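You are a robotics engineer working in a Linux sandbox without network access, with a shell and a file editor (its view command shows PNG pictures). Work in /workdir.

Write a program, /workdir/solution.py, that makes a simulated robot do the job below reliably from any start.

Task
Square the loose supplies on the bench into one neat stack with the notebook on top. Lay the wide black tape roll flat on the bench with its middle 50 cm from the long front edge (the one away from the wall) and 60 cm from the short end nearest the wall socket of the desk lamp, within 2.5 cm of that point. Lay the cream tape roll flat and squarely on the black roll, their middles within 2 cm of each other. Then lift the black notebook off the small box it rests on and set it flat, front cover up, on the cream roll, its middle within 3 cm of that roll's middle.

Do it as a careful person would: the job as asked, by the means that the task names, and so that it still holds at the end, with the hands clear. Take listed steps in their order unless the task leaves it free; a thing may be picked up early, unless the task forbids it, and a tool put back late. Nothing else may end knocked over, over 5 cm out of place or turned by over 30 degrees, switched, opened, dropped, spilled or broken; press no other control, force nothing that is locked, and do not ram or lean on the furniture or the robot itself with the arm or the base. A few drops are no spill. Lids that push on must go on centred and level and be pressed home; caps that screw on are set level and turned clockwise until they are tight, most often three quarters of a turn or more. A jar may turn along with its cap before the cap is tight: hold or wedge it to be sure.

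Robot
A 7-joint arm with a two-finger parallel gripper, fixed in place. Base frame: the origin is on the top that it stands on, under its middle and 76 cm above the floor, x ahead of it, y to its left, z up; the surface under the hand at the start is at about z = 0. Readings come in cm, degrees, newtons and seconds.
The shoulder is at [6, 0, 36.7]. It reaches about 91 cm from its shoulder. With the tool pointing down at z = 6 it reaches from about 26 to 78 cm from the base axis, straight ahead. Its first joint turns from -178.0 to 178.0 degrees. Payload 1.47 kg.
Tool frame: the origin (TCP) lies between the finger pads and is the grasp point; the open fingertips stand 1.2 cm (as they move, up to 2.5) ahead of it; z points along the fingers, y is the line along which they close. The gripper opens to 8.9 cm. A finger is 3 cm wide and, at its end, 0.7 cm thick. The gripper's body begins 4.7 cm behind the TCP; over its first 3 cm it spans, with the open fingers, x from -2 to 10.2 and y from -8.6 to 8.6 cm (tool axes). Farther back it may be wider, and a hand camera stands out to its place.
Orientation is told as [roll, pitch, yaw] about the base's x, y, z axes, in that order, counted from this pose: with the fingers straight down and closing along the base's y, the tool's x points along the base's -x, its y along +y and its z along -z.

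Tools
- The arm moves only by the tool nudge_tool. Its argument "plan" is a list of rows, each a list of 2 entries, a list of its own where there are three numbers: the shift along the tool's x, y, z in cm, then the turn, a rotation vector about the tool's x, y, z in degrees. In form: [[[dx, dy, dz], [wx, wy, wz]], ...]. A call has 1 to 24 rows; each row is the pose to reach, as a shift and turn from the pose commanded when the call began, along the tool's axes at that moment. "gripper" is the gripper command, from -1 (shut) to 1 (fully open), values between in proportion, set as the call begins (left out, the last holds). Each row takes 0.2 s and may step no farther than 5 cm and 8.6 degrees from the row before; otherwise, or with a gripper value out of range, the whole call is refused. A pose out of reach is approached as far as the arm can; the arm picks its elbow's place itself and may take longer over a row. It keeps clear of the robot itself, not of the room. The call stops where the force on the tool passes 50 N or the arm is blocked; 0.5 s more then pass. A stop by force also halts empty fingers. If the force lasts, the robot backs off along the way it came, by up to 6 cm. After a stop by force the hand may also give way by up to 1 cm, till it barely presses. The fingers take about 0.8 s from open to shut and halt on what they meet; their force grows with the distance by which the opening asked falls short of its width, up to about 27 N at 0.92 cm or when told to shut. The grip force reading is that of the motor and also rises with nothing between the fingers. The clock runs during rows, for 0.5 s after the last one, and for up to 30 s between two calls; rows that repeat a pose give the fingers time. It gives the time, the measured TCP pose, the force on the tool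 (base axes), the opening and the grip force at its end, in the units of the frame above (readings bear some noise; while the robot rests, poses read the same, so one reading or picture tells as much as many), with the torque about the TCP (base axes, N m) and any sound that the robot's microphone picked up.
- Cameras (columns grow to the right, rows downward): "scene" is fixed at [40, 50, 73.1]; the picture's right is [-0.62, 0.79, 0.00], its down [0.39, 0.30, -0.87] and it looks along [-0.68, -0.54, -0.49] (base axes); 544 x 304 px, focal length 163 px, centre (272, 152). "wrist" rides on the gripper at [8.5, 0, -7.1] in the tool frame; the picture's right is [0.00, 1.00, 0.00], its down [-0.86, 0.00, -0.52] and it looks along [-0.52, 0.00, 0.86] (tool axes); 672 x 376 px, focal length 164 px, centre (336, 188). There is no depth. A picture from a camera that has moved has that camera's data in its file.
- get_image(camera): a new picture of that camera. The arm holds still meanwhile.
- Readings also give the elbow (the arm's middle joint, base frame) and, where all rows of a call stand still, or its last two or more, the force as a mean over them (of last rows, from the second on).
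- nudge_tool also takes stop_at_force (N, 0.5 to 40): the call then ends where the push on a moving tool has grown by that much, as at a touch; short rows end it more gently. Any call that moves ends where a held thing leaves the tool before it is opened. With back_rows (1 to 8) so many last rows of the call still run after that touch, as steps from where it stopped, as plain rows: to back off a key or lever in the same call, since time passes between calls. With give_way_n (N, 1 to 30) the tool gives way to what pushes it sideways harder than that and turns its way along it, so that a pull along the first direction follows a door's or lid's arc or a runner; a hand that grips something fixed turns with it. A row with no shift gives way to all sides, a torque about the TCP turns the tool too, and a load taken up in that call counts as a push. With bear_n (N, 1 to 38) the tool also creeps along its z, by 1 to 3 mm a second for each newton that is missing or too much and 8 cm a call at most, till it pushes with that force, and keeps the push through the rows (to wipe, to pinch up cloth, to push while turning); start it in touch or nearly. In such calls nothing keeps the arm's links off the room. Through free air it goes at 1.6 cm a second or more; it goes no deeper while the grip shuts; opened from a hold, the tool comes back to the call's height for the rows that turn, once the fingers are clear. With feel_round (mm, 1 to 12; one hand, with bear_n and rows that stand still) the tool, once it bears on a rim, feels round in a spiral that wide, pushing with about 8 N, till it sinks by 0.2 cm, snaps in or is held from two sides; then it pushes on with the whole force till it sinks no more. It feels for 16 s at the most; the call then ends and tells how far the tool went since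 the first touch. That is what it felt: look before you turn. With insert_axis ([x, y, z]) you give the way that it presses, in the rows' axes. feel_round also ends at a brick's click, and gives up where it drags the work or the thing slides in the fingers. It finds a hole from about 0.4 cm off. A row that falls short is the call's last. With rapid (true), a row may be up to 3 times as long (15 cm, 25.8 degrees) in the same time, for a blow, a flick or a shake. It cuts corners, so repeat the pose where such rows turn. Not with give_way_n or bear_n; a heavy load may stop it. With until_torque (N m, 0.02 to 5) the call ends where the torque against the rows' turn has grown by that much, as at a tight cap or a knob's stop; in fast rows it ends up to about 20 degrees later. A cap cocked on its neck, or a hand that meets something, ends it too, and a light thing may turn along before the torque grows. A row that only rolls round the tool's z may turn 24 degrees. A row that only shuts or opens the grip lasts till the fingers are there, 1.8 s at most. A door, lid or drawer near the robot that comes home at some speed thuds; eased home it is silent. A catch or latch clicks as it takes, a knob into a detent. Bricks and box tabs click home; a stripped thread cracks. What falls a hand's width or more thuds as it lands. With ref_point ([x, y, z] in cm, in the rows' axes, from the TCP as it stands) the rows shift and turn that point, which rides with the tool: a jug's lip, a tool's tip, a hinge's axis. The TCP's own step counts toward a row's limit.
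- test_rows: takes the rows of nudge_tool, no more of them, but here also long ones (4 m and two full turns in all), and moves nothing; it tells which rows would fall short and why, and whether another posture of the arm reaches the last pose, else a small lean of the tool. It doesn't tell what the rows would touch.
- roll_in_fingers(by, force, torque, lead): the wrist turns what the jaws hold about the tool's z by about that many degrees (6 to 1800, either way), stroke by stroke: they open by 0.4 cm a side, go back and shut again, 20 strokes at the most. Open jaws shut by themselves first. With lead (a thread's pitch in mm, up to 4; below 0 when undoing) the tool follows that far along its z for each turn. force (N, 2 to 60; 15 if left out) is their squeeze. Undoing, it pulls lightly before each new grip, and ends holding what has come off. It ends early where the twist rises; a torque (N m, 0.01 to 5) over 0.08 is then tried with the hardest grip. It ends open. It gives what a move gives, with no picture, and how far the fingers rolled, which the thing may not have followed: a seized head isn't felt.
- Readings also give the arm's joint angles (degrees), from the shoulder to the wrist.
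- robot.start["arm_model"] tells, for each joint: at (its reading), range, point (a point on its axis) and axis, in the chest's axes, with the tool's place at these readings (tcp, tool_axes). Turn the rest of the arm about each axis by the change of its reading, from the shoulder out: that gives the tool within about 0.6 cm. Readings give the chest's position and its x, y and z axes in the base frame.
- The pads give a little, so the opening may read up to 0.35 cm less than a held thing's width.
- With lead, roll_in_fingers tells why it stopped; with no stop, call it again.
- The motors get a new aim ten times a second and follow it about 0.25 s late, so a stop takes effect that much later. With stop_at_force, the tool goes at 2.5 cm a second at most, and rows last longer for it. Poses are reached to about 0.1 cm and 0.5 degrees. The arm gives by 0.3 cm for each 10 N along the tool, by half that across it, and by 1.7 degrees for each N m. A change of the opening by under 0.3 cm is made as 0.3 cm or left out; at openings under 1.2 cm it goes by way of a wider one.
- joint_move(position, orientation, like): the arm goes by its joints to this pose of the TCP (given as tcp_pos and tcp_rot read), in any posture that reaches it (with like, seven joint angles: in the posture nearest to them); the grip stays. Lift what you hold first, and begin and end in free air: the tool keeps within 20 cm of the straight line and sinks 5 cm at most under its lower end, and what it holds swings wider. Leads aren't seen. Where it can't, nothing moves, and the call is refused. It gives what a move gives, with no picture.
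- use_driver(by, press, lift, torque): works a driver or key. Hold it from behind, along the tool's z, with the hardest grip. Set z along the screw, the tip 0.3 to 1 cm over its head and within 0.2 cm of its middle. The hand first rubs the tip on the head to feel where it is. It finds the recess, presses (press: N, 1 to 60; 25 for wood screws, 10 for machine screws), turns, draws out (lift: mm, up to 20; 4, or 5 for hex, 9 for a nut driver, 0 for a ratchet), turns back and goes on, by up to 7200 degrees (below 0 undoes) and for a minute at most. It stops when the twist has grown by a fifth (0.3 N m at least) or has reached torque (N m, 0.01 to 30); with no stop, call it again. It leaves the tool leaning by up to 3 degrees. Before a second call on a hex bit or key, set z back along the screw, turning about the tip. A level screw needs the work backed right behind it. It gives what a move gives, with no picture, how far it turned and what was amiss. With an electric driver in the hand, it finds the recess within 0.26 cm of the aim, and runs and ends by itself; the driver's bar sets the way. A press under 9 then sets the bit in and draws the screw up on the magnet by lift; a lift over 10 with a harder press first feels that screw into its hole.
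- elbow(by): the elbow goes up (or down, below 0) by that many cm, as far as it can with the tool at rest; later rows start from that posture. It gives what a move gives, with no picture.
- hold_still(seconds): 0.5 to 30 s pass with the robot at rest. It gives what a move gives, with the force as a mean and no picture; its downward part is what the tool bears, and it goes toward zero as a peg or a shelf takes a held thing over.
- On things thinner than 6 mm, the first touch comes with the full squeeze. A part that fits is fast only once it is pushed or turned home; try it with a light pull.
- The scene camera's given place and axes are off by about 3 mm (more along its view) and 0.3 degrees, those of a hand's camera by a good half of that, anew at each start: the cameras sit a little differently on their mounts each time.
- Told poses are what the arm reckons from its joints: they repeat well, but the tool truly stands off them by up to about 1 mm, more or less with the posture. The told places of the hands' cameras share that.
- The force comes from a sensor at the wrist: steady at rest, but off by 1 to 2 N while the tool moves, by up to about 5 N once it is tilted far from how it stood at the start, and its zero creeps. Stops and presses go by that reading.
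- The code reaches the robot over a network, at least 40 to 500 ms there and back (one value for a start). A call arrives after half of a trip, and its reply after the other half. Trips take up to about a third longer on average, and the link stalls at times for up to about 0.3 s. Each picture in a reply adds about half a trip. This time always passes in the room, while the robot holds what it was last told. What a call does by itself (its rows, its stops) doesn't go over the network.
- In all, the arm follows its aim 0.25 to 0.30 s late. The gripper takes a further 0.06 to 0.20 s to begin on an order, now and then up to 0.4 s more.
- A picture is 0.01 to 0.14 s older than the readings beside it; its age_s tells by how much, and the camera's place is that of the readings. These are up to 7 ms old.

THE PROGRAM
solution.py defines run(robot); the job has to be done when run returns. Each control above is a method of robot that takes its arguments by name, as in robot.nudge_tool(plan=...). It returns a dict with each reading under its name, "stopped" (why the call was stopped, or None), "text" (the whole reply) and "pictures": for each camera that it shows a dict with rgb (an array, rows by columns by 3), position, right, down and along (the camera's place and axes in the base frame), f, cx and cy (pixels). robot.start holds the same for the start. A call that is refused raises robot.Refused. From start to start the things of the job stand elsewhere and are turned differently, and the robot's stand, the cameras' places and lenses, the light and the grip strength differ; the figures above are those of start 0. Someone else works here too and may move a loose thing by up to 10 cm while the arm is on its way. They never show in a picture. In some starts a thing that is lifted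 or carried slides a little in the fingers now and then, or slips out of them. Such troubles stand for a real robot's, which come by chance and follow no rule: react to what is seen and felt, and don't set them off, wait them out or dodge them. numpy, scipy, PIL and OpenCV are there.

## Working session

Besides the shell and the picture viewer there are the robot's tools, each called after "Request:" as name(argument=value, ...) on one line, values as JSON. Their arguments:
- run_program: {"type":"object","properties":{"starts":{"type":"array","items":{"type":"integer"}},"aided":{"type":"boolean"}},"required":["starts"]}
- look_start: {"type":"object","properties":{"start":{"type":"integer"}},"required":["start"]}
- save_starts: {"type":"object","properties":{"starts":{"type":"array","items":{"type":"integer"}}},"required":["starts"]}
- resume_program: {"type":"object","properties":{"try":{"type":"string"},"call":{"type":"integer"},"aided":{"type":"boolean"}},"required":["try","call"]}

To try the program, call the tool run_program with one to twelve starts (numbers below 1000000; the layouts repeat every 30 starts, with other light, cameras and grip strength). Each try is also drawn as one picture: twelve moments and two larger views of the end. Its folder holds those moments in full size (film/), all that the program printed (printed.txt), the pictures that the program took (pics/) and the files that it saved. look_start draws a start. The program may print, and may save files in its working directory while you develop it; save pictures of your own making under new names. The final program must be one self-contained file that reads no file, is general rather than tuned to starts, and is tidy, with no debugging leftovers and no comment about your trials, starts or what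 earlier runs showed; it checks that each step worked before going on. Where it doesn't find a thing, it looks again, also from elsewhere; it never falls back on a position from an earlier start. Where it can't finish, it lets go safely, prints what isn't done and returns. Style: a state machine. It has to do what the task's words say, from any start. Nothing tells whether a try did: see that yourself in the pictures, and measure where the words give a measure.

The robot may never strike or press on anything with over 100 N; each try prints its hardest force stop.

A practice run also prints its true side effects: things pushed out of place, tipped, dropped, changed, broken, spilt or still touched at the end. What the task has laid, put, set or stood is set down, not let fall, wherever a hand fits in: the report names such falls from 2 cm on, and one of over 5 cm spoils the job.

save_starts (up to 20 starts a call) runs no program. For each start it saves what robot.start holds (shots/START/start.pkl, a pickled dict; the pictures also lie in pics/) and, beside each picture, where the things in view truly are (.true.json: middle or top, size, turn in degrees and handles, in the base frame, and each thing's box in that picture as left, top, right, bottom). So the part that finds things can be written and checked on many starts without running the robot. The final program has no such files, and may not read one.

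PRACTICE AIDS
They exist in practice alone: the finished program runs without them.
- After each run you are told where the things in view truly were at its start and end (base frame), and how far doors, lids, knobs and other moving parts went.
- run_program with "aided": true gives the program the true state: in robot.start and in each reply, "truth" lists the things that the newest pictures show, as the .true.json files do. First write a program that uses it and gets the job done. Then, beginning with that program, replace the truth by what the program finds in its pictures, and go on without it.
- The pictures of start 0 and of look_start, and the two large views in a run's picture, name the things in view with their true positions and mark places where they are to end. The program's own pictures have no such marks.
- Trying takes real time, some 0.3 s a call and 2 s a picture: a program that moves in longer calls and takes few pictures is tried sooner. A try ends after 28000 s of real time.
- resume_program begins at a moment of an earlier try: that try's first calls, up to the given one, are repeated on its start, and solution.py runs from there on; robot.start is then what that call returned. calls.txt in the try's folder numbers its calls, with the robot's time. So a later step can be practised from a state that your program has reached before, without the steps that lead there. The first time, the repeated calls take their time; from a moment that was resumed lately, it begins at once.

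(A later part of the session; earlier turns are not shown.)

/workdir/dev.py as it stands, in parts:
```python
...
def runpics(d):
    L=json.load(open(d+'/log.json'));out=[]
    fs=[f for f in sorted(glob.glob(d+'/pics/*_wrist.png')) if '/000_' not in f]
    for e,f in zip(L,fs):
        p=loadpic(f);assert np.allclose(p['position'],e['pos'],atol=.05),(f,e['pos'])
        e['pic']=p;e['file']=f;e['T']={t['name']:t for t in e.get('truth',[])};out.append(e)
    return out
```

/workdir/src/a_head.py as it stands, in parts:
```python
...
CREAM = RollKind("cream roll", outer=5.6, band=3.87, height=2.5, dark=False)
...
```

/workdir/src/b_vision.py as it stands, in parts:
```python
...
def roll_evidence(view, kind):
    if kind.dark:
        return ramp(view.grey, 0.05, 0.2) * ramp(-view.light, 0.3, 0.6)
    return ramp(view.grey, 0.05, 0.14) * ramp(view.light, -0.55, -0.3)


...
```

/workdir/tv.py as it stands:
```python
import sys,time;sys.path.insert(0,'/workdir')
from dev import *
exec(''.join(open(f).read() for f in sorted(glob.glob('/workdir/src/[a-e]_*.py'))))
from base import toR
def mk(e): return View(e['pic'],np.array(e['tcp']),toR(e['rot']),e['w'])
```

```bash
cd /workdir; grep -m1 -B14 'no longer' runs/012_start62/trace.txt | cut -c1-170; for s in 60 61 63 64 65 66 67; do grep 'pic#' runs/012_start$s/trace.txt | tail -1 | cut -c1-90; done; python3 - <<'EOF'
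from tv import *
L=runpics('runs/012_start62');js=[j for j,e in enumerate(L) if e['tag']=='GRASP_ROLL'];j=js[2];print(j)
e=L[j];v=mk(e);g=np.clip(128+v.grey*400,0,255).astype('uint8');l=np.clip(170+v.light*120,0,255).astype('uint8')
ev=(roll_evidence(v,CREAM)*255).astype('uint8')
rows=[np.hstack([e['pic']['rgb'],np.dstack([g]*3)]),np.hstack([np.dstack([l]*3),np.dstack([ev]*3)])]
for s in (60,67):
    L=runpics(f'runs/012_start{s}');rows.append(np.hstack([L[-5]['pic']['rgb'],L[-4]['pic']['rgb']]))
Image.fromarray(np.vstack(rows)).save('pics/o1.png')
EOF
```

```text
  30 nudge  44.2 [55.0, -36.6, 19.3] [0.0, 15.0, 143.0] F [0.3, 0.4, -0.5] T [-0.08, 0.04, -0.03] w 5.03 q -12 30 -27 108 23 32 -15  
  31 nudge  45.0 [55.0, -36.4, 19.5] [0.0, 15.0, 143.0] F [0.2, 0.1, 0.1] T [-0.01, 0.03, -0.01] w 5.03 q -12 30 -27 108 24 31 -16  
  32 nudge  46.6 [55.0, -36.4, 19.5] [0.0, 15.0, 144.0] F [0.6, 0.4, 0.3] T [-0.05, 0.11, -0.03] w 8.87 q -12 30 -26 108 24 31 -16  
  33 pic#7 B[40.6, -34.7, 2.4]y175t0 C[60.0, -40.0, 1.3]y-90t0 N[10.0, -30.0, 7.4]y-90t0
     find_roll cream roll ([60.04, -40.27, 2.5], 'yaw', 0.0, 'tilt', 0.0, 'q', 0.9)
  34 nudge  48.6 [36.0, -30.2, 21.7] [-0.0, 15.0, 135.0] F [0.7, 0.3, -0.3] T [-0.03, 0.09, -0.04] w 8.87 q -6 -8 -40 149 -12 22 9  
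  35 pic#8 B[40.6, -34.7, 2.4]y175t0 C[60.0, -40.0, 1.3]y-90t0 N[10.0, -30.0, 7.4]y-90t0
     find_roll black roll ([40.64, -34.9, 4.8], 'yaw', 0.0, 'tilt', 0.0, 'q', 1.0)
GRASP_ROLL
  36 nudge  51.7 [56.7, -37.0, 18.0] [-0.0, 0.0, -135.0] F [0.4, 0.4, 0.0] T [-0.06, 0.06, -0.01] w 8.87 q -19 42 -23 85 18 57 -92  
  37 nudge  53.1 [56.7, -37.0, 9.3] [0.0, -0.0, -135.0] F [0.2, 0.6, -0.1] T [-0.09, 0.03, -0.01] w 8.87 q -19 50 -22 86 22 48 -94  
  38 nudge  54.6 [56.7, -37.0, 9.3] [0.0, -0.0, -135.0] F [0.3, 0.0, 0.0] T [0.01, 0.05, -0.01] w 5.0 q -19 50 -22 86 22 48 -94  
  39 pic#9 B[40.6, -34.7, 2.4]y175t0 C[60.0, -40.0, 1.3]y-90t0 N[10.0, -30.0, 7.4]y-90t0
     find_roll cream roll None
  !! Setback('the cream roll is no longer where it was')
  63 pic#17 B[40.1, -34.6, 2.4]y90t0 C[45.8, -37.9, 4.6]y-95t40 N[10.0, -30.0, 7.4]y-90t0
  61 pic#17 B[34.8, -34.9, 2.4]y-96t0 C[42.2, -37.2, 4.2]y-94t36 N[5.0, -30.0, 7.4]y-90t0
  63 pic#17 B[44.2, -35.1, 2.4]y-86t0 C[51.8, -32.9, 4.2]y-78t35 N[15.0, -30.0, 7.4]y-90t0
  62 pic#17 B[48.7, -34.7, 2.4]y-62t0 C[54.3, -40.1, 4.2]y-95t36 N[20.0, -30.0, 7.4]y-90t0
  67 pic#18 B[45.0, -34.6, 2.4]y-6t0 C[51.6, -30.9, 4.3]y-75t37 N[15.0, -30.0, 7.4]y-90t0
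  78 pic#20 B[44.7, -35.1, 2.4]y85t0 C[51.4, -31.7, 4.3]y-75t38 N[15.0, -30.0, 7.4]y-90t0
  64 pic#17 B[45.0, -35.3, 2.4]y-29t0 C[50.9, -41.3, 4.1]y-96t34 N[15.0, -30.0, 7.4]y-90t0
12
```

View /workdir/pics/o1.png

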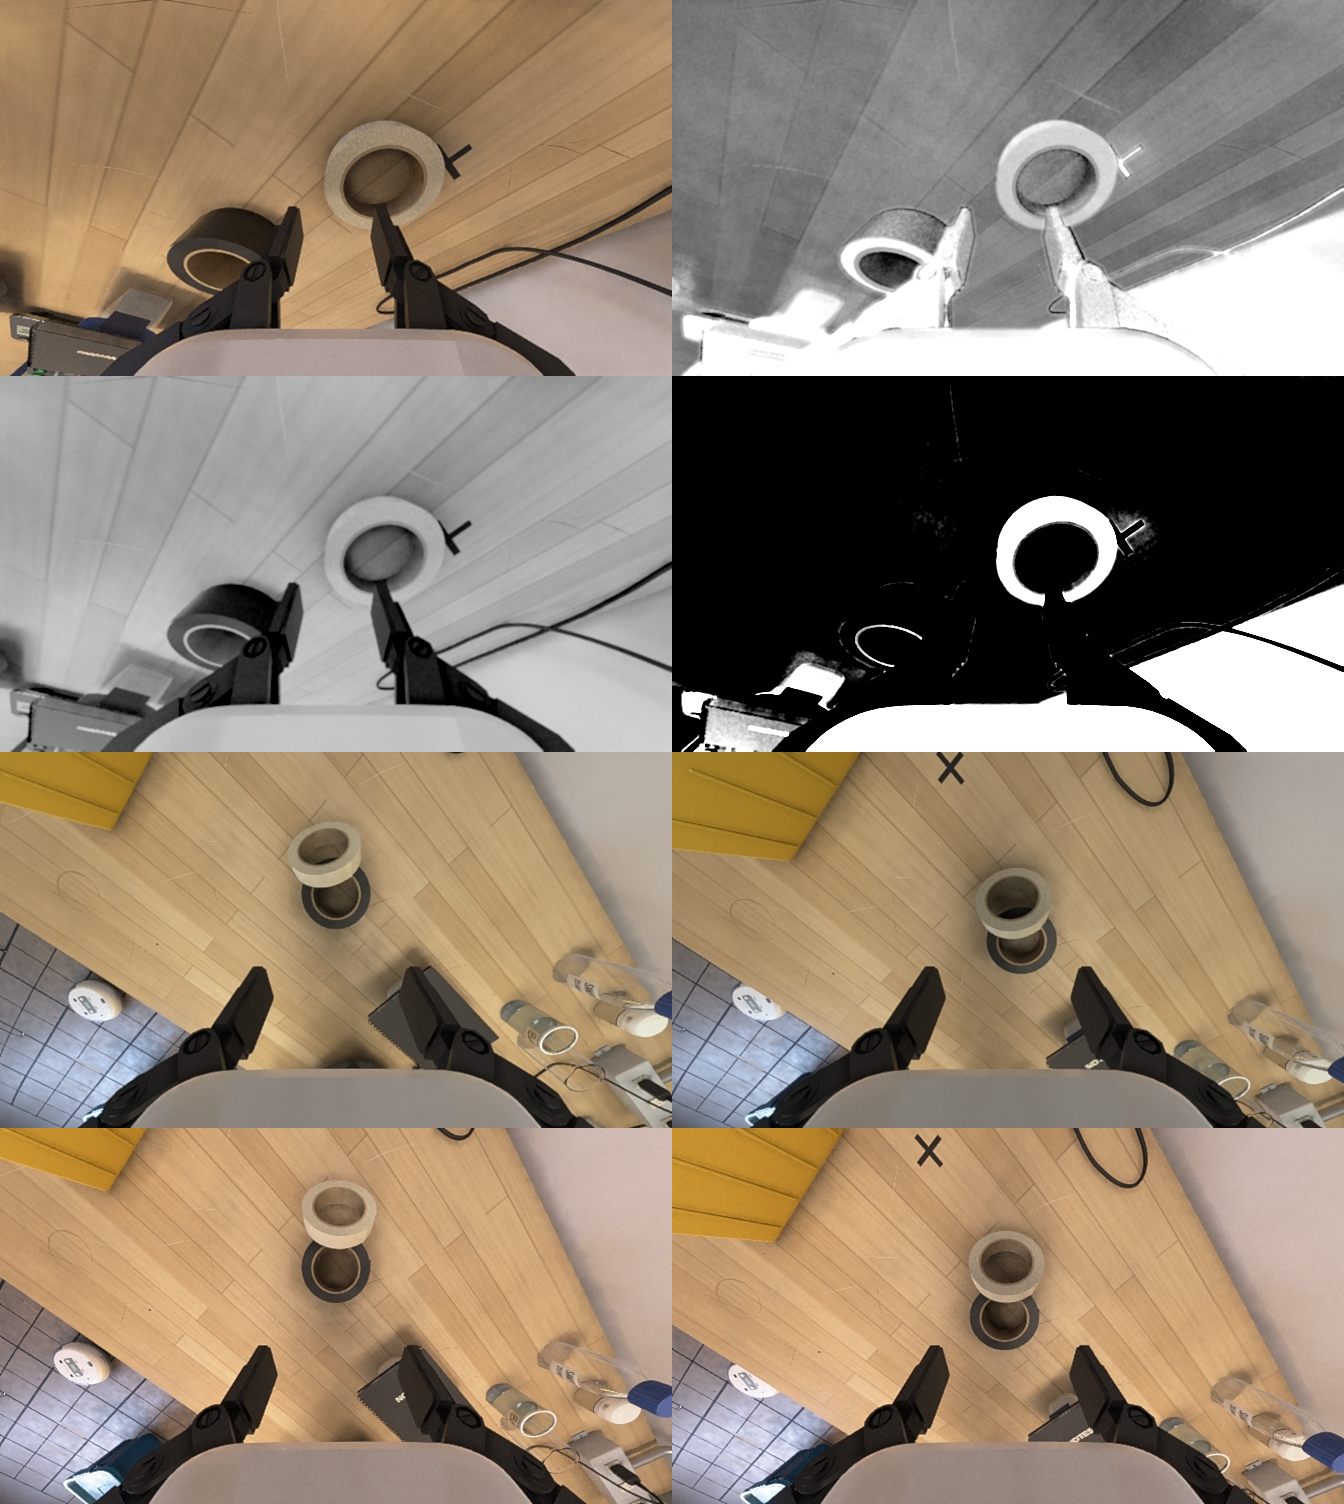

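```bash
cd /workdir && cat build.sh && wc -l src/*.py && cat src/a_head.py src/b_vision.py
```

```text
#!/bin/bash
cd /workdir
if [ "$1" = final ]; then cat src/[a-e]_*.py > solution.py; else cat src/[a-e]_*.py src/z_dev.py $2 > solution.py; fi
python3 -m py_compile solution.py && rm -rf __pycache__/solution*; wc -l solution.py
  136 src/a_head.py
  329 src/b_vision.py
  128 src/c_hand.py
  128 src/d_plan.py
  302 src/e_job.py
   12 src/x_drop.py
   15 src/x_nb.py
   41 src/z_dev.py
 1091 total
"""Stack the black tape roll, the cream tape roll and the notebook at a measured spot of the bench.

Everything is found with the hand's camera. The rolls are taken by their walls from above. The
notebook is wider than the jaws, so a level hand pinches its faces where it overhangs the box.
Lengths are in cm, angles in degrees and forces in N; places are in the robot's base frame.
"""
from dataclasses import dataclass, field
from enum import Enum, auto
from functools import partial

import cv2
import numpy as np
from scipy.optimize import least_squares
from scipy.spatial.transform import Rotation

UP = np.array([0.0, 0.0, 1.0])

# ------------------------------------------------------------------ the task

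FROM_FRONT, FROM_END = 50.0, 60.0
# Things are laid anew when they seem farther off than this, which is well inside the task's limits.
BLACK_TOLERANCE, CREAM_TOLERANCE, BOOK_TOLERANCE = 1.1, 1.1, 2.0
MOST_STEPS = 90

# ------------------------------------------------------------------ the robot

FINGERS_DOWN = np.diag([-1.0, 1.0, -1.0])
FULL_OPENING = 8.89
CAMERA_PLACE = np.array([8.5, 0.0, -7.1])
SHOULDER = np.array([6.0, 0.0, 36.7])
WRIST_BEHIND, WRIST_ASIDE, MOST_STRETCH = 24.7, 7.6, 63.5
MOST_ROWS = 24
TRAVEL_HEIGHT = 18.0
TURNING_PLACE = np.array([38.0, -20.0, 34.0])
WORKING_POSTURE = [-20, 10, 0, 110, 0, 70, -100]
ROLL_OPENING, BOOK_OPENING = 5.0, 3.0
CARRY_GAP = 1.8
DEEP_PINCH = 7.0
BOX_APPROACH, STACK_APPROACH = 24.0, 80.0
WORK_MIDDLE, WORK_SPAN = np.array([40.0, -25.0]), 48.0


# ------------------------------------------------------------------ the things

@dataclass(frozen=True)
class RollKind:
    name: str
    outer: float        # radius of the roll
    band: float         # radius at which the tape's colour begins
    height: float
    dark: bool
    hole: float = 3.8   # radius of the hole

    @property
    def wall(self):
        """Radius of the middle of the wall."""
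        return (self.outer + self.hole) / 2


BLACK = RollKind("black roll", outer=5.75, band=4.13, height=4.8, dark=True)
CREAM = RollKind("cream roll", outer=5.6, band=3.87, height=2.5, dark=False)
STACK_HEIGHT = BLACK.height + CREAM.height
BOOK_HALF = np.array([10.5, 7.4])
BOOK_THICKNESS = 1.3
TITLE_OFFSET = 4.7
BOX_HALF = np.array([8.5, 4.9])
BOX_CORNER = 1.5
BOX_HEIGHT = 6.8


@dataclass
class Sighting:
    """Where a thing was seen: the middle of its upper face and its axes (z out of that face)."""
    top: np.ndarray
    axes: np.ndarray = field(default_factory=lambda: np.eye(3))
    quality: float = 0.0

    @property
    def xy(self):
        return self.top[:2]

    @property
    def tilt(self):
        return np.degrees(np.arccos(np.clip(self.axes[2, 2], -1, 1)))

    def place(self, local):
        return self.top + np.asarray(local, float) @ self.axes.T


# ------------------------------------------------------------------ geometry

def norm(v):
    return np.linalg.norm(v, axis=-1)


def at(xy, z):
    return np.array([xy[0], xy[1], z], float)


def heading(angle):
    """Level unit vector(s) at the given angle from the x axis."""
    a = np.radians(angle)
    return np.stack([np.cos(a), np.sin(a), np.zeros_like(a)], -1)


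def bearing(v):
    return np.degrees(np.arctan2(v[1], v[0]))


def turn(vector):
    return Rotation.from_rotvec(vector, degrees=True).as_matrix()


def turn_between(a, b):
    """The rotation vector, in the axes a, that turns a into b."""
    return Rotation.from_matrix(a.T @ b).as_rotvec(degrees=True)


def ramp(value, low, high):
    return np.clip((value - low) / (high - low), 0.0, 1.0)


def corners(xs, ys, zs):
    return np.array([[x, y, z] for x in xs for y in ys for z in zs], float)


def roll_solid(kind, seen, margin=0.0):
    rim = heading(np.arange(0, 360, 15)) * (kind.outer + margin)
    return seen.place(np.vstack([rim + margin * UP, rim - kind.height * UP]))


def book_solid(seen, margin=0.0):
    x, y = BOOK_HALF + margin
    return seen.place(corners((-x, x), (-y, y), (margin, -BOOK_THICKNESS - margin)))


# ------------------------------------------------------------------ seeing

class View:
    """A picture of the hand's camera, as two measures that are zero on the bench's wood.

    grey is the log of blue over red and light the log of the brightness. Pixels that show the
    hand, or what it holds, are not free.
    """

    def __init__(self, picture, tcp, tool, opening):
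        self.position = np.array(picture["position"], float)
        self.axes = np.array([picture["right"], picture["down"], picture["along"]], float)
        self.focal = picture["f"]
        self.centre = np.array([picture["cx"], picture["cy"]]) - 0.5
        logs = np.log(cv2.GaussianBlur(picture["rgb"].astype(np.float32), (0, 0), 0.8) + 6)
        self.free = np.ones(logs.shape[:2], np.uint8)
        self._hide_hand(tcp, tool, opening)
        self.grey = logs[..., 2] - logs[..., 0]
        self.light = logs.mean(2)
        self._zero_on_wood()
        self.shade = -np.exp(self.light)

    def _hide_hand(self, tcp, tool, opening):
        half = opening / 2
        parts = [corners((-2.3, 2.3), (-6, 6), (-4.5, -8))]
        for side in (-1, 1):
            parts.append(corners((-1.8, 1.8), side * np.array([half - 0.2, half + 1.2]),
                                 (fingertip(opening) + 0.2, -2)))
            parts.append(np.vstack([corners((-1.8, 1.8), side * np.array([half, half + 2.2]), [-1]),
                                    corners((-1.8, 1.8), side * np.array([0.5, half + 4.5]), (-5.5, -8))]))
        for part in parts:
            self.hide(tcp + part @ tool.T)

    def _zero_on_wood(self):
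        """Take the wood's colour to be the commonest one on the bench's plane around the camera."""
        floor = Chart(self.position[:2] - 35, self.position[:2] + 35, 1.0).points(0.0)
        grey, free = self.sample(self.grey, floor)
        light, _ = self.sample(self.light, floor)
        grey, light = grey[free], light[free]
        warm = grey < np.percentile(grey, 60)
        counts, bins = np.histogram(grey[warm], np.arange(-2.5, 0.5, 0.03))
        mode = bins[np.convolve(counts, np.ones(5), "same").argmax()]
        wood = np.abs(grey - mode) < 0.12
        self.grey -= np.median(grey[wood])
        self.light -= np.median(light[wood])

    def project(self, points):
        local = (np.asarray(points, float) - self.position) @ self.axes.T
        return self.centre + self.focal * local[..., :2] / np.maximum(local[..., 2:], 0.5)

    def hide(self, solid):
        """Rule out the pixels that this convex solid covers."""
        hull = cv2.convexHull(np.round(self.project(solid)).astype(np.int32))
        cv2.fillConvexPoly(self.free, hull, 0)

    def read(self, image, pixels):
        """The image's values at a 2-D array of pixels, and which of those are free."""
        pixels = np.clip(pixels, -10, 5000).astype(np.float32)
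        return (cv2.remap(image, pixels, None, cv2.INTER_LINEAR),
                cv2.remap(self.free, pixels, None, cv2.INTER_NEAREST) > 0)

    def sample(self, image, points):
        return self.read(image, self.project(points))


class Chart:
    """A level grid of square cells over part of the bench."""

    def __init__(self, low, high, cell):
        self.low, self.cell = np.asarray(low, float), cell
        self.xs = np.arange(low[0], high[0], cell)
        self.ys = np.arange(low[1], high[1], cell)

    def points(self, z):
        x, y = np.meshgrid(self.xs, self.ys)
        return np.stack([x, y, np.full_like(x, z)], -1)

    def lookup(self, layer, points):
        cells = np.round((points[..., :2] - self.low) / self.cell).astype(int)
        return layer[np.clip(cells[..., 1], 0, len(self.ys) - 1), np.clip(cells[..., 0], 0, len(self.xs) - 1)]


def match_shapes(view, evidence, z, near, span, shapes, count):
    """The best few (place, shape index) at height z where the evidence fills a shape and no more.

    A shape gives, for points about its middle, the signed distance from its outline.
    """
    cell, size = 0.4, 15.0
    chart = Chart(np.subtract(near, span + size), np.add(near, span + size), cell)
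    points = chart.points(z)
    values, free = view.sample(evidence.astype(np.float32), points)
    layers = np.dstack([values * free, free]).astype(np.float32)
    offsets = Chart((-37 * cell,) * 2, (37.5 * cell,) * 2, cell).points(0.0)

    def mean_over(zone):
        sums = cv2.filter2D(layers, -1, zone.astype(np.float32) / zone.sum(), borderType=cv2.BORDER_CONSTANT)
        return sums[..., 0] / np.maximum(sums[..., 1], 0.7)

    scores = []
    for shape in shapes:
        distance = shape(offsets)
        scores.append(mean_over((distance < -0.2) & (distance > -1.5)) - mean_over((distance > 0.3) & (distance < 1.3)))
    best, index = np.max(scores, 0), np.argmax(scores, 0)
    best[norm(points[..., :2] - near) > span] = 0
    found = []
    while len(found) < count and best.max() > 0.2:
        peak = np.unravel_index(best.argmax(), best.shape)
        found.append((points[peak], index[peak]))
        best[norm(points - points[peak]) < 4] = 0
    return found


@dataclass
class Edge:
    """Points of an outline in a thing's own axes, across which a measure drops towards `outward`."""
    points: np.ndarray
    tangents: np.ndarray
    outward: np.ndarray
    measure: str
    drop: float


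def trace_edge(view, edge, seen, reach):
    """Look across the outline, `reach` cm either way, for the pixels at which the edge truly runs."""
    pixels = view.project(seen.place(edge.points))
    along = view.project(seen.place(edge.points + 0.1 * edge.tangents)) - pixels
    out = view.project(seen.place(edge.points + 0.1 * edge.outward)) - pixels
    normal = np.c_[along[:, 1], -along[:, 0]] / np.maximum(norm(along), 1e-9)[:, None]
    normal *= np.where((normal * out).sum(1) < 0, -1, 1)[:, None]
    scale = view.focal / norm(seen.place(edge.points) - view.position)
    scale = np.maximum(scale, 10 * (normal * out).sum(1))
    shifts = np.maximum(reach * scale, 2.5)[:, None] * np.linspace(-1, 1, 41)
    line = pixels[:, None] + shifts[..., None] * normal[:, None]
    image = getattr(view, edge.measure)
    gap = np.maximum(1.5, 0.12 * scale)[:, None, None] * normal[:, None]
    inside, free_inside = view.read(image, line - gap)
    outside, free_outside = view.read(image, line + gap)
    free = free_inside & free_outside
    drop = np.where(free, (inside - outside) / edge.drop, 0)
    peak = (drop * (1 - 0.3 * np.linspace(-1, 1, 41) ** 2)).argmax(1)
    rows = np.arange(len(pixels))
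    visible = free[:, 12:29].all(1)
    return line[rows, peak], normal / scale[:, None], visible, visible & (drop[rows, peak] > 1)


def fit_outline(view, outline, guess, slack):
    """Move a thing until its edges, which outline(view, sighting) gives, lie on those in the picture.

    slack is how far the guess may be off in x, y, z and about x, y, z. The result's quality is the
    share of the outline in view that has a clear edge on it.
    """
    slack = np.array(slack, float)
    loose = slack > 0

    def moved(x):
        change = np.zeros(6)
        change[loose] = x * slack[loose]
        return Sighting(guess.top + change[:3], turn(change[3:]) @ guess.axes)

    def misfit(x):
        seen = moved(x)
        return np.concatenate([((view.project(seen.place(edge.points)) - pixels) * normal).sum(1)[clear]
                               for edge, pixels, normal, _, clear in traces])

    x = np.zeros(loose.sum())
    for reach in (1.2, 0.8, 0.5, 0.4):
        traces = [(edge, *trace_edge(view, edge, moved(x), reach)) for edge in outline(view, moved(x))]
        x = least_squares(lambda x: np.r_[misfit(x), 0.1 * x], x, loss="soft_l1", f_scale=0.1, max_nfev=15).x
    seen = moved(x)
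    visible = np.concatenate([trace[3] for trace in traces])
    tolerance = max(0.25, 1.3 * norm(seen.top - view.position) / view.focal)
    seen.quality = (np.abs(misfit(x)) < tolerance).sum() / max(visible.sum(), 0.4 * len(visible))
    return seen


def roll_edges(kind, view, seen):
    """The inner and outer rim of the tape; where its side shows, the lower rim stands out as well."""
    out = heading(np.arange(0, 360, 7.5))
    along = np.cross(UP, out)
    facing = out @ ((view.position - seen.top) @ seen.axes) > kind.outer
    rim = out * (kind.outer - 0.1)
    silhouette = rim - np.outer(facing, kind.height * UP)
    if not kind.dark:
        return [Edge(out * kind.band, along, -out, "grey", 0.05), Edge(silhouette, along, out, "grey", 0.05)]
    edges = [Edge(out * kind.band, along, out, "light", 0.15), Edge(rim, along, out, "grey", 0.05)]
    if facing.any():
        edges.append(Edge((silhouette + 0.1 * out)[facing], along[facing], out[facing], "shade", 0.04))
    return edges


def book_edges(view, seen):
    """The notebook's silhouette: the lower edge of the sides that face the camera, else the upper."""
    camera = (view.position - seen.top) @ seen.axes
    half = at(BOOK_HALF, 0)
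    points, out = [], []
    for side in (0, 90, 180, 270):
        normal, along = heading(side), heading(side + 90)
        depth = BOOK_THICKNESS if (camera - normal * half) @ normal > 0 else 0
        for share in np.linspace(-0.85, 0.85, 14):
            points.append((normal + share * along) * half - depth * UP)
            out.append(normal)
    return [Edge(np.array(points), np.cross(UP, out), np.array(out), "shade", 0.07)]


def roll_evidence(view, kind):
    if kind.dark:
        return ramp(view.grey, 0.05, 0.2) * ramp(-view.light, 0.3, 0.6)
    return ramp(view.grey, 0.05, 0.14) * ramp(view.light, -0.55, -0.3)


def has_colour(view, kind, seen):
    """Whether most of the roll's upper face has that roll's colour."""
    face = seen.place(heading(np.arange(0, 360, 10))[None] * (kind.outer + kind.band) / 2)
    values, free = view.sample(roll_evidence(view, kind), face)
    return free.sum() >= 9 and values[free].mean() > 0.5


def find_roll(view, kind, near, span, rests):
    """A roll that lies flat within `span` of `near`, on a support of one of the heights `rests`."""
    def ring(points):
        return np.maximum(norm(points) - kind.outer, kind.band - norm(points))

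    found = []
    for rest in rests:
        for place, _ in match_shapes(view, roll_evidence(view, kind), rest + kind.height, near, span, [ring], 3):
            seen = fit_outline(view, partial(roll_edges, kind), Sighting(place), (2, 2, 0, 0, 0, 0))
            if seen.quality > 0.65 and has_colour(view, kind, seen):
                found.append(seen)
    return max(found, key=lambda seen: seen.quality, default=None)


def title_contrast(view, seen):
    """How much brighter than the cover around it the place of the front cover's title is."""
    def brightest(xs):
        values, free = view.sample(view.light, seen.place(corners(xs, np.linspace(-2.5, 2.5, 15), [0])).reshape(len(xs), -1, 3))
        return values.mean(1).max() if free.all() else np.nan

    return np.nan_to_num(brightest(TITLE_OFFSET + np.linspace(-1, 1, 7)) - brightest(TITLE_OFFSET + np.array([-3, 3])))


def find_book(view, near, span, rests):
    """The notebook, flat and front cover up on a support of one of the heights `rests`.

    The sighting's x axis points to the end with the title, and its y axis to the spiral.
    """
    def rectangle(yaw):
        return lambda points: (np.abs(points @ turn(yaw * UP))[..., :2] - BOOK_HALF).max(-1)

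    yaws = np.arange(-90, 90, 5)
    evidence = ramp(view.grey, 0.05, 0.2) * ramp(-view.light, -0.1, 0.3)
    found = []
    for rest in rests:
        for place, index in match_shapes(view, evidence, rest + BOOK_THICKNESS, near, span,
                                         [rectangle(yaw) for yaw in yaws], 4):
            guess = Sighting(place, turn(yaws[index] * UP))
            seen = fit_outline(view, book_edges, guess, (2, 2, 0.3, 0, 0, 8))
            found += [seen, Sighting(seen.top, seen.axes @ turn(180 * UP), seen.quality)]
    found = [seen for seen in found if seen.quality > 0.6 and title_contrast(view, seen) > 0.1]
    return max(found, key=lambda seen: seen.quality, default=None)


def wood_limits(view, origins, direction, length):
    """Walking over the bench from each origin, the points at which wood gives way to floor or wall."""
    steps = np.arange(0, length, 0.1)
    points = origins[:, None] + steps[:, None] * direction
    grey, free = view.sample(view.grey, points)
    limits = []
    for line, values, seen in zip(points, grey, free):
        wood = np.flatnonzero(seen & (np.abs(values) < 0.1))
        wood = wood[(wood > 40) & (wood < len(steps) - 50)]
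        if not len(wood):
            continue
        last = wood[-1]
        before, beyond = values[last - 40:last - 8], values[last + 15:last + 45]
        if not seen[last - 40:last + 45].all() or np.abs(before).max() > 0.15 or beyond.min() < 0.12:
            continue
        halfway = (np.median(before) + np.median(beyond[:10])) / 2
        limits.append(line[last - 8 + np.argmax(values[last - 8:last + 45] > halfway), :2])
    return np.array(limits).reshape(-1, 2)


def straight_line(points, angles):
    """The line (unit normal, offset) that most points lie on, with its normal near one of the angles."""
    if len(points) < 8:
        return None
    offsets = heading(angles)[:, :2] @ points.T
    close = np.abs(offsets[:, :, None] - offsets[:, None]) < 0.4
    angle, pivot = np.unravel_index(close.sum(2).argmax(), offsets.shape)
    members, normal = points[close[angle, pivot]], heading(angles[angle])[:2]
    if len(members) < 8:
        return None
    if len(angles) > 1:
        fitted = np.linalg.svd(members - members.mean(0))[2][1]
        normal = fitted * np.sign(fitted @ normal)
    return normal, np.median(members @ normal)


@dataclass
class Bench:
    """The corner between the front edge and the lamp's end, and unit vectors out over each."""
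    corner: np.ndarray
    front: np.ndarray
    end: np.ndarray

    def point(self, from_front, from_end):
        return self.corner - from_front * self.front - from_end * self.end

    def inset(self, points):
        """How far points lie inside the nearer of the two edges."""
        offsets = self.corner - points[..., :2]
        return np.minimum(offsets @ self.front, offsets @ self.end)


def find_bench(view):
    """The bench's corner. The arm's stand has the front edge on its left and the lamp's end ahead."""
    origins = at(view.position, 0) + np.arange(-35, 45)[:, None] * heading(0) - 15 * heading(90)
    front = straight_line(wood_limits(view, origins, heading(90), 80), np.arange(65, 115, 0.25))
    if front is None:
        return None
    out, offset = front
    ahead = bearing(out) - 90
    start = view.position[:2] + (offset - view.position[:2] @ out) * out
    origins = at(start, 0) - np.arange(2, 60, 0.75)[:, None] * at(out, 0)
    end = straight_line(wood_limits(view, origins, heading(ahead), 110), np.array([ahead]))
    if end is None:
        return None
    return Bench(offset * out + end[1] * end[0], out, end[0])
```

```bash
cd /workdir && cat src/c_hand.py src/d_plan.py
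```

```text
# ------------------------------------------------------------------ the hand

class Setback(Exception):
    """A step did not work. The hand lets go, and the job goes on from what it then sees."""


def fingertip(opening):
    """How far the fingertips stand ahead of the TCP."""
    return 1.2 + 1.3 * np.sqrt(max(0.0, 1 - (opening / FULL_OPENING) ** 2))


def upright(yaw, lean=0.0):
    """Tool axes with the fingers down; lean swings their tips toward the camera's side."""
    return turn(yaw * UP) @ FINGERS_DOWN @ turn([0, lean, 0])


def level(angle):
    """Tool axes of a level hand that comes from the given heading and shuts up and down."""
    y, z = -UP, -heading(angle)
    return np.c_[np.cross(y, z), y, z]


def is_level(axes):
    return axes[2, 2] > -0.5


def stretch(position, axes):
    """The distance from the shoulder to the wrist with the tool at this pose."""
    span = position - WRIST_BEHIND * axes[:, 2] - SHOULDER
    along = span @ axes[:, 2]
    return np.hypot(along, norm(span - along * axes[:, 2]) - WRIST_ASIDE)


class Hand:
    """Moves in the base frame, and the latest readings."""

    def __init__(self, robot):
        self.robot = robot
        self.shut = False
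        self._read(robot.start)

    def _read(self, reply):
        self.position = np.array(reply["tcp_pos"], float)
        self.axes = Rotation.from_euler("xyz", reply["tcp_rot"], degrees=True).as_matrix() @ FINGERS_DOWN
        self.opening = reply["gripper_width"]
        self.stopped = reply["stopped"]

    @property
    def holding(self):
        return self.shut and self.opening > 0.7

    def pause(self):
        self._read(self.robot.hold_still(seconds=0.5))

    def look(self):
        picture = self.robot.get_image(camera="wrist")["pictures"]["wrist"]
        return View(picture, self.position, self.axes, self.opening)

    def grip(self, opening):
        """Open the fingers this wide; at zero they shut with their full force."""
        self._read(self.robot.nudge_tool(plan=[[[0, 0, 0], [0, 0, 0]]] * 2, gripper=2 * opening / FULL_OPENING - 1))
        self.shut = opening == 0

    def _follow_line(self, position, axes, **options):
        """Run rows along the straight way to a pose, more gently with a thing in the fingers."""
        held = self.holding
        step, twist = (2.0, 4.0) if held else (4.0, 8.0)
        shift, spin = (position - self.position) @ self.axes, turn_between(self.axes, axes)
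        count = min(int(max(norm(shift) / step, norm(spin) / twist)) + 1, MOST_ROWS)
        plan = [[(share * shift).tolist(), (share * spin).tolist()] for share in np.arange(1, count + 1) / count]
        self._read(self.robot.nudge_tool(plan=plan, **options))
        if held and (not self.holding or "left the tool" in (self.stopped or "")):
            raise Setback("the thing slipped out of the fingers")

    def _is_at(self, position, axes, within=0.6):
        return norm(position - self.position) < within and norm(turn_between(self.axes, axes)) < 5 * within

    def move(self, position, axes=None):
        """Go straight to a pose through free air."""
        axes = self.axes if axes is None else axes
        if self._is_at(position, axes, within=0.15):
            return
        self._follow_line(position, axes)
        if not self.stopped and not self._is_at(position, axes):
            self._follow_line(position, axes)
        if not self._is_at(position, axes):
            raise Setback(f"the hand did not get to its aim ({self.stopped or 'it fell short'})")

    def feel_toward(self, position, force):
        """Go slowly toward a place, and tell whether something was in the way.

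        The force reading wavers on the move, so a touch counts only if it comes again at once.
        """
        axes = self.axes
        self._follow_line(position, axes, stop_at_force=force)
        for _ in range(4):
            if not self.stopped:
                break
            touch = self.position
            self._follow_line(position, axes, stop_at_force=force)
            if norm(self.position - touch) < 0.3:
                return True
        return bool(self.stopped) or not self._is_at(position, axes)

    def rise(self, z):
        if self.position[2] < z:
            self.move(at(self.position, z))

    def travel(self, position, axes):
        """Go to a pose over the top of all that stands on the bench, turning the hand over where it has room."""
        self.rise(TRAVEL_HEIGHT)
        if is_level(axes) != is_level(self.axes):
            self.rise(TURNING_PLACE[2] - 6)
            stages = [upright(-90), level(60)]
            for stage in stages if is_level(axes) else reversed(stages):
                self.move(TURNING_PLACE, stage)
        self.move(at(position, max(position[2], TRAVEL_HEIGHT)), axes)
        self.move(position, axes)

    def take_working_posture(self):
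        """Bring the elbow up and the wrist to where it can turn as the job needs."""
        self.rise(TURNING_PLACE[2] - 6)
        self.move(TURNING_PLACE)
        self._read(self.robot.joint_move(position=TURNING_PLACE.tolist(), orientation=[0, 0, -90], like=WORKING_POSTURE))
        if not self._is_at(TURNING_PLACE, upright(-90)):
            raise Setback(f"the arm did not get into its working posture ({self.stopped})")


# ------------------------------------------------------------------ planning

OVERVIEWS = [(np.array(place, float), upright(-90, 28))
             for place in ((50, -30, 45), (58, -10, 38), (30, -32, 42), (42, -8, 45))]

# The outline of the hand about a roll's wall, with some room to spare, in the tool's axes.
HAND_HULL = np.vstack([corners((-2.5, 0, 2.5), (-4.5, 4.5), [1.5]), corners((-3, 0, 3), (-8, 8), [-3]),
                       corners((-4, 4), (-9.5, 9.5), [-6]), corners((7, 11.5), (-4.5, 4.5), [-5])])


class Surroundings:
    """Where the hand has room: a point is clear if an overview sees bare wood behind it."""

    def __init__(self):
        self.views = []

    def add(self, view):
        clutter = (np.abs(view.grey) > 0.17).astype(np.uint8)
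        clutter = cv2.morphologyEx(clutter, cv2.MORPH_OPEN, np.ones((5, 5), np.uint8))
        self.views.append((view, clutter.astype(np.float32)))

    def crowding(self, points, rolls=()):
        """The share of the points that may lie in something, the given (kind, sighting) rolls included."""
        samples = [view.sample(clutter, points[None]) for view, clutter in self.views]
        clear = np.any([free & (clutter < 0.5) for clutter, free in samples], 0)[0]
        seen = np.any([free for _, free in samples], 0)[0]
        blocked = (seen & ~clear) | (points[:, 2] < 0)
        for kind, roll in rolls:
            local = (points - roll.top) @ roll.axes
            blocked |= (norm(local[:, :2]) < kind.outer + 0.5) & (local[:, 2] < 1)
        return blocked.mean()


def vantage(target):
    """A pose with the camera above the target, and the arm on the robot's side of it unless that is cramped."""
    away = (target - SHOULDER)[:2]
    axes = upright(np.clip(bearing(away) - (180 if norm(away) > 40 else 60), -240, -75), 15)
    position = target + 26 * UP - axes @ CAMERA_PLACE
    while stretch(position, axes) > MOST_STRETCH - 1:
        position -= heading(bearing(position - SHOULDER))
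    return position, axes


@dataclass
class Errand:
    """A roll to carry, and where the middle of its upper face is to end."""
    kind: RollKind
    top: np.ndarray


@dataclass
class Grasp:
    """The tool's axes, and the TCP's offset from the middle of the thing's upper face."""
    axes: np.ndarray
    offset: np.ndarray


def wall_grasp(kind, yaw, lean, side):
    """A grasp on the wall of a level roll, with the fingertips clear of what the roll lies on."""
    axes, tilt = upright(yaw, lean), np.radians(lean)
    pads = max(kind.height / 2, 0.3 + 1.3 * np.cos(tilt) + 1.5 * abs(np.sin(tilt)))
    return Grasp(axes, side * kind.wall * axes[:, 1] + (pads - kind.height) * UP - 1.2 * axes[:, 2])


def choose_grasp(errand, seen, surroundings, others):
    """The wall grasp that has the most room and is easiest to reach, at both ends of the errand."""
    def cost(yaw, lean, side):
        grasp = wall_grasp(errand.kind, yaw, lean, side)
        total = 0.03 * abs(lean)
        for top, rolls in ((seen.top, others), (errand.top, others if errand.top[2] < STACK_HEIGHT else ())):
            position = top + grasp.offset
            reach = stretch(position, grasp.axes)
            if reach > MOST_STRETCH:
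                return np.inf
            total += 0.02 * reach + 20 * surroundings.crowding(position + HAND_HULL @ grasp.axes.T, rolls)
        return total

    options = [(cost(yaw, lean, side), yaw, lean, side)
               for yaw in range(-240, -70, 15) for lean in (0, 10, 20, 30, 40) for side in (-1, 1)]
    best, *choice = min(options)
    if best == np.inf:
        raise Setback(f"the {errand.kind.name} is out of reach")
    return wall_grasp(errand.kind, *choice)


def parking_place(surroundings, goal, cream, black):
    """A bare spot of the bench for the cream roll, near it and well away from the black roll's way."""
    def cost(spot):
        rim = spot + np.vstack([radius * heading(np.arange(0, 360, 30)) for radius in (4, 9)])
        return (surroundings.crowding(rim, [(BLACK, black)]) * 200 + norm(spot[:2] - cream.xy)
                + stretch(spot, upright(0)))

    spots = [at(goal, 0) + 18 * heading(angle) for angle in range(0, 360, 15)]
    return at(min(spots, key=cost), CREAM.height)


def distance_to_way(point, start, end):
    way = end - start
    share = np.clip((point - start) @ way / max(way @ way, 1e-6), 0, 1)
    return norm(start + share * way - point)


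def box_outline(seen):
    """The rim of the box's lid, taken to lie squarely under the notebook as it was seen."""
    out = heading(np.arange(1, 360, 4))
    rim = np.sign(out) * at(BOX_HALF - BOX_CORNER, 0) + BOX_CORNER * out
    return seen.place(np.linspace(rim, np.roll(rim, 1, 0), 20).reshape(-1, 3))


@dataclass
class Pinch:
    """A level grasp along a line through the notebook's middle."""
    angle: float    # heading that the hand comes from
    tips: float     # distance of the fingertips from the middle
    lack: float     # how much farther in they would go, were the notebook's support not in the way


def choose_pinch(book, support, best_angle):
    """Pinch an end of the notebook, from as near the best heading as its turn allows."""
    yaw = bearing(book.axes[:, 0])
    sides = [end + slant for end in (0, 180) for slant in range(-24, 25, 4)]
    side = min(sides, key=lambda side: abs((yaw + side - best_angle + 180) % 360 - 180))
    offsets = (support - book.top) @ turn((yaw + side) * UP)
    in_the_way = offsets[np.abs(offsets[:, 1]) < 1.7, 0].max(initial=0.0)
    tips = max(in_the_way + 0.4, DEEP_PINCH)
    return Pinch(yaw + side, tips, tips - DEEP_PINCH)
```

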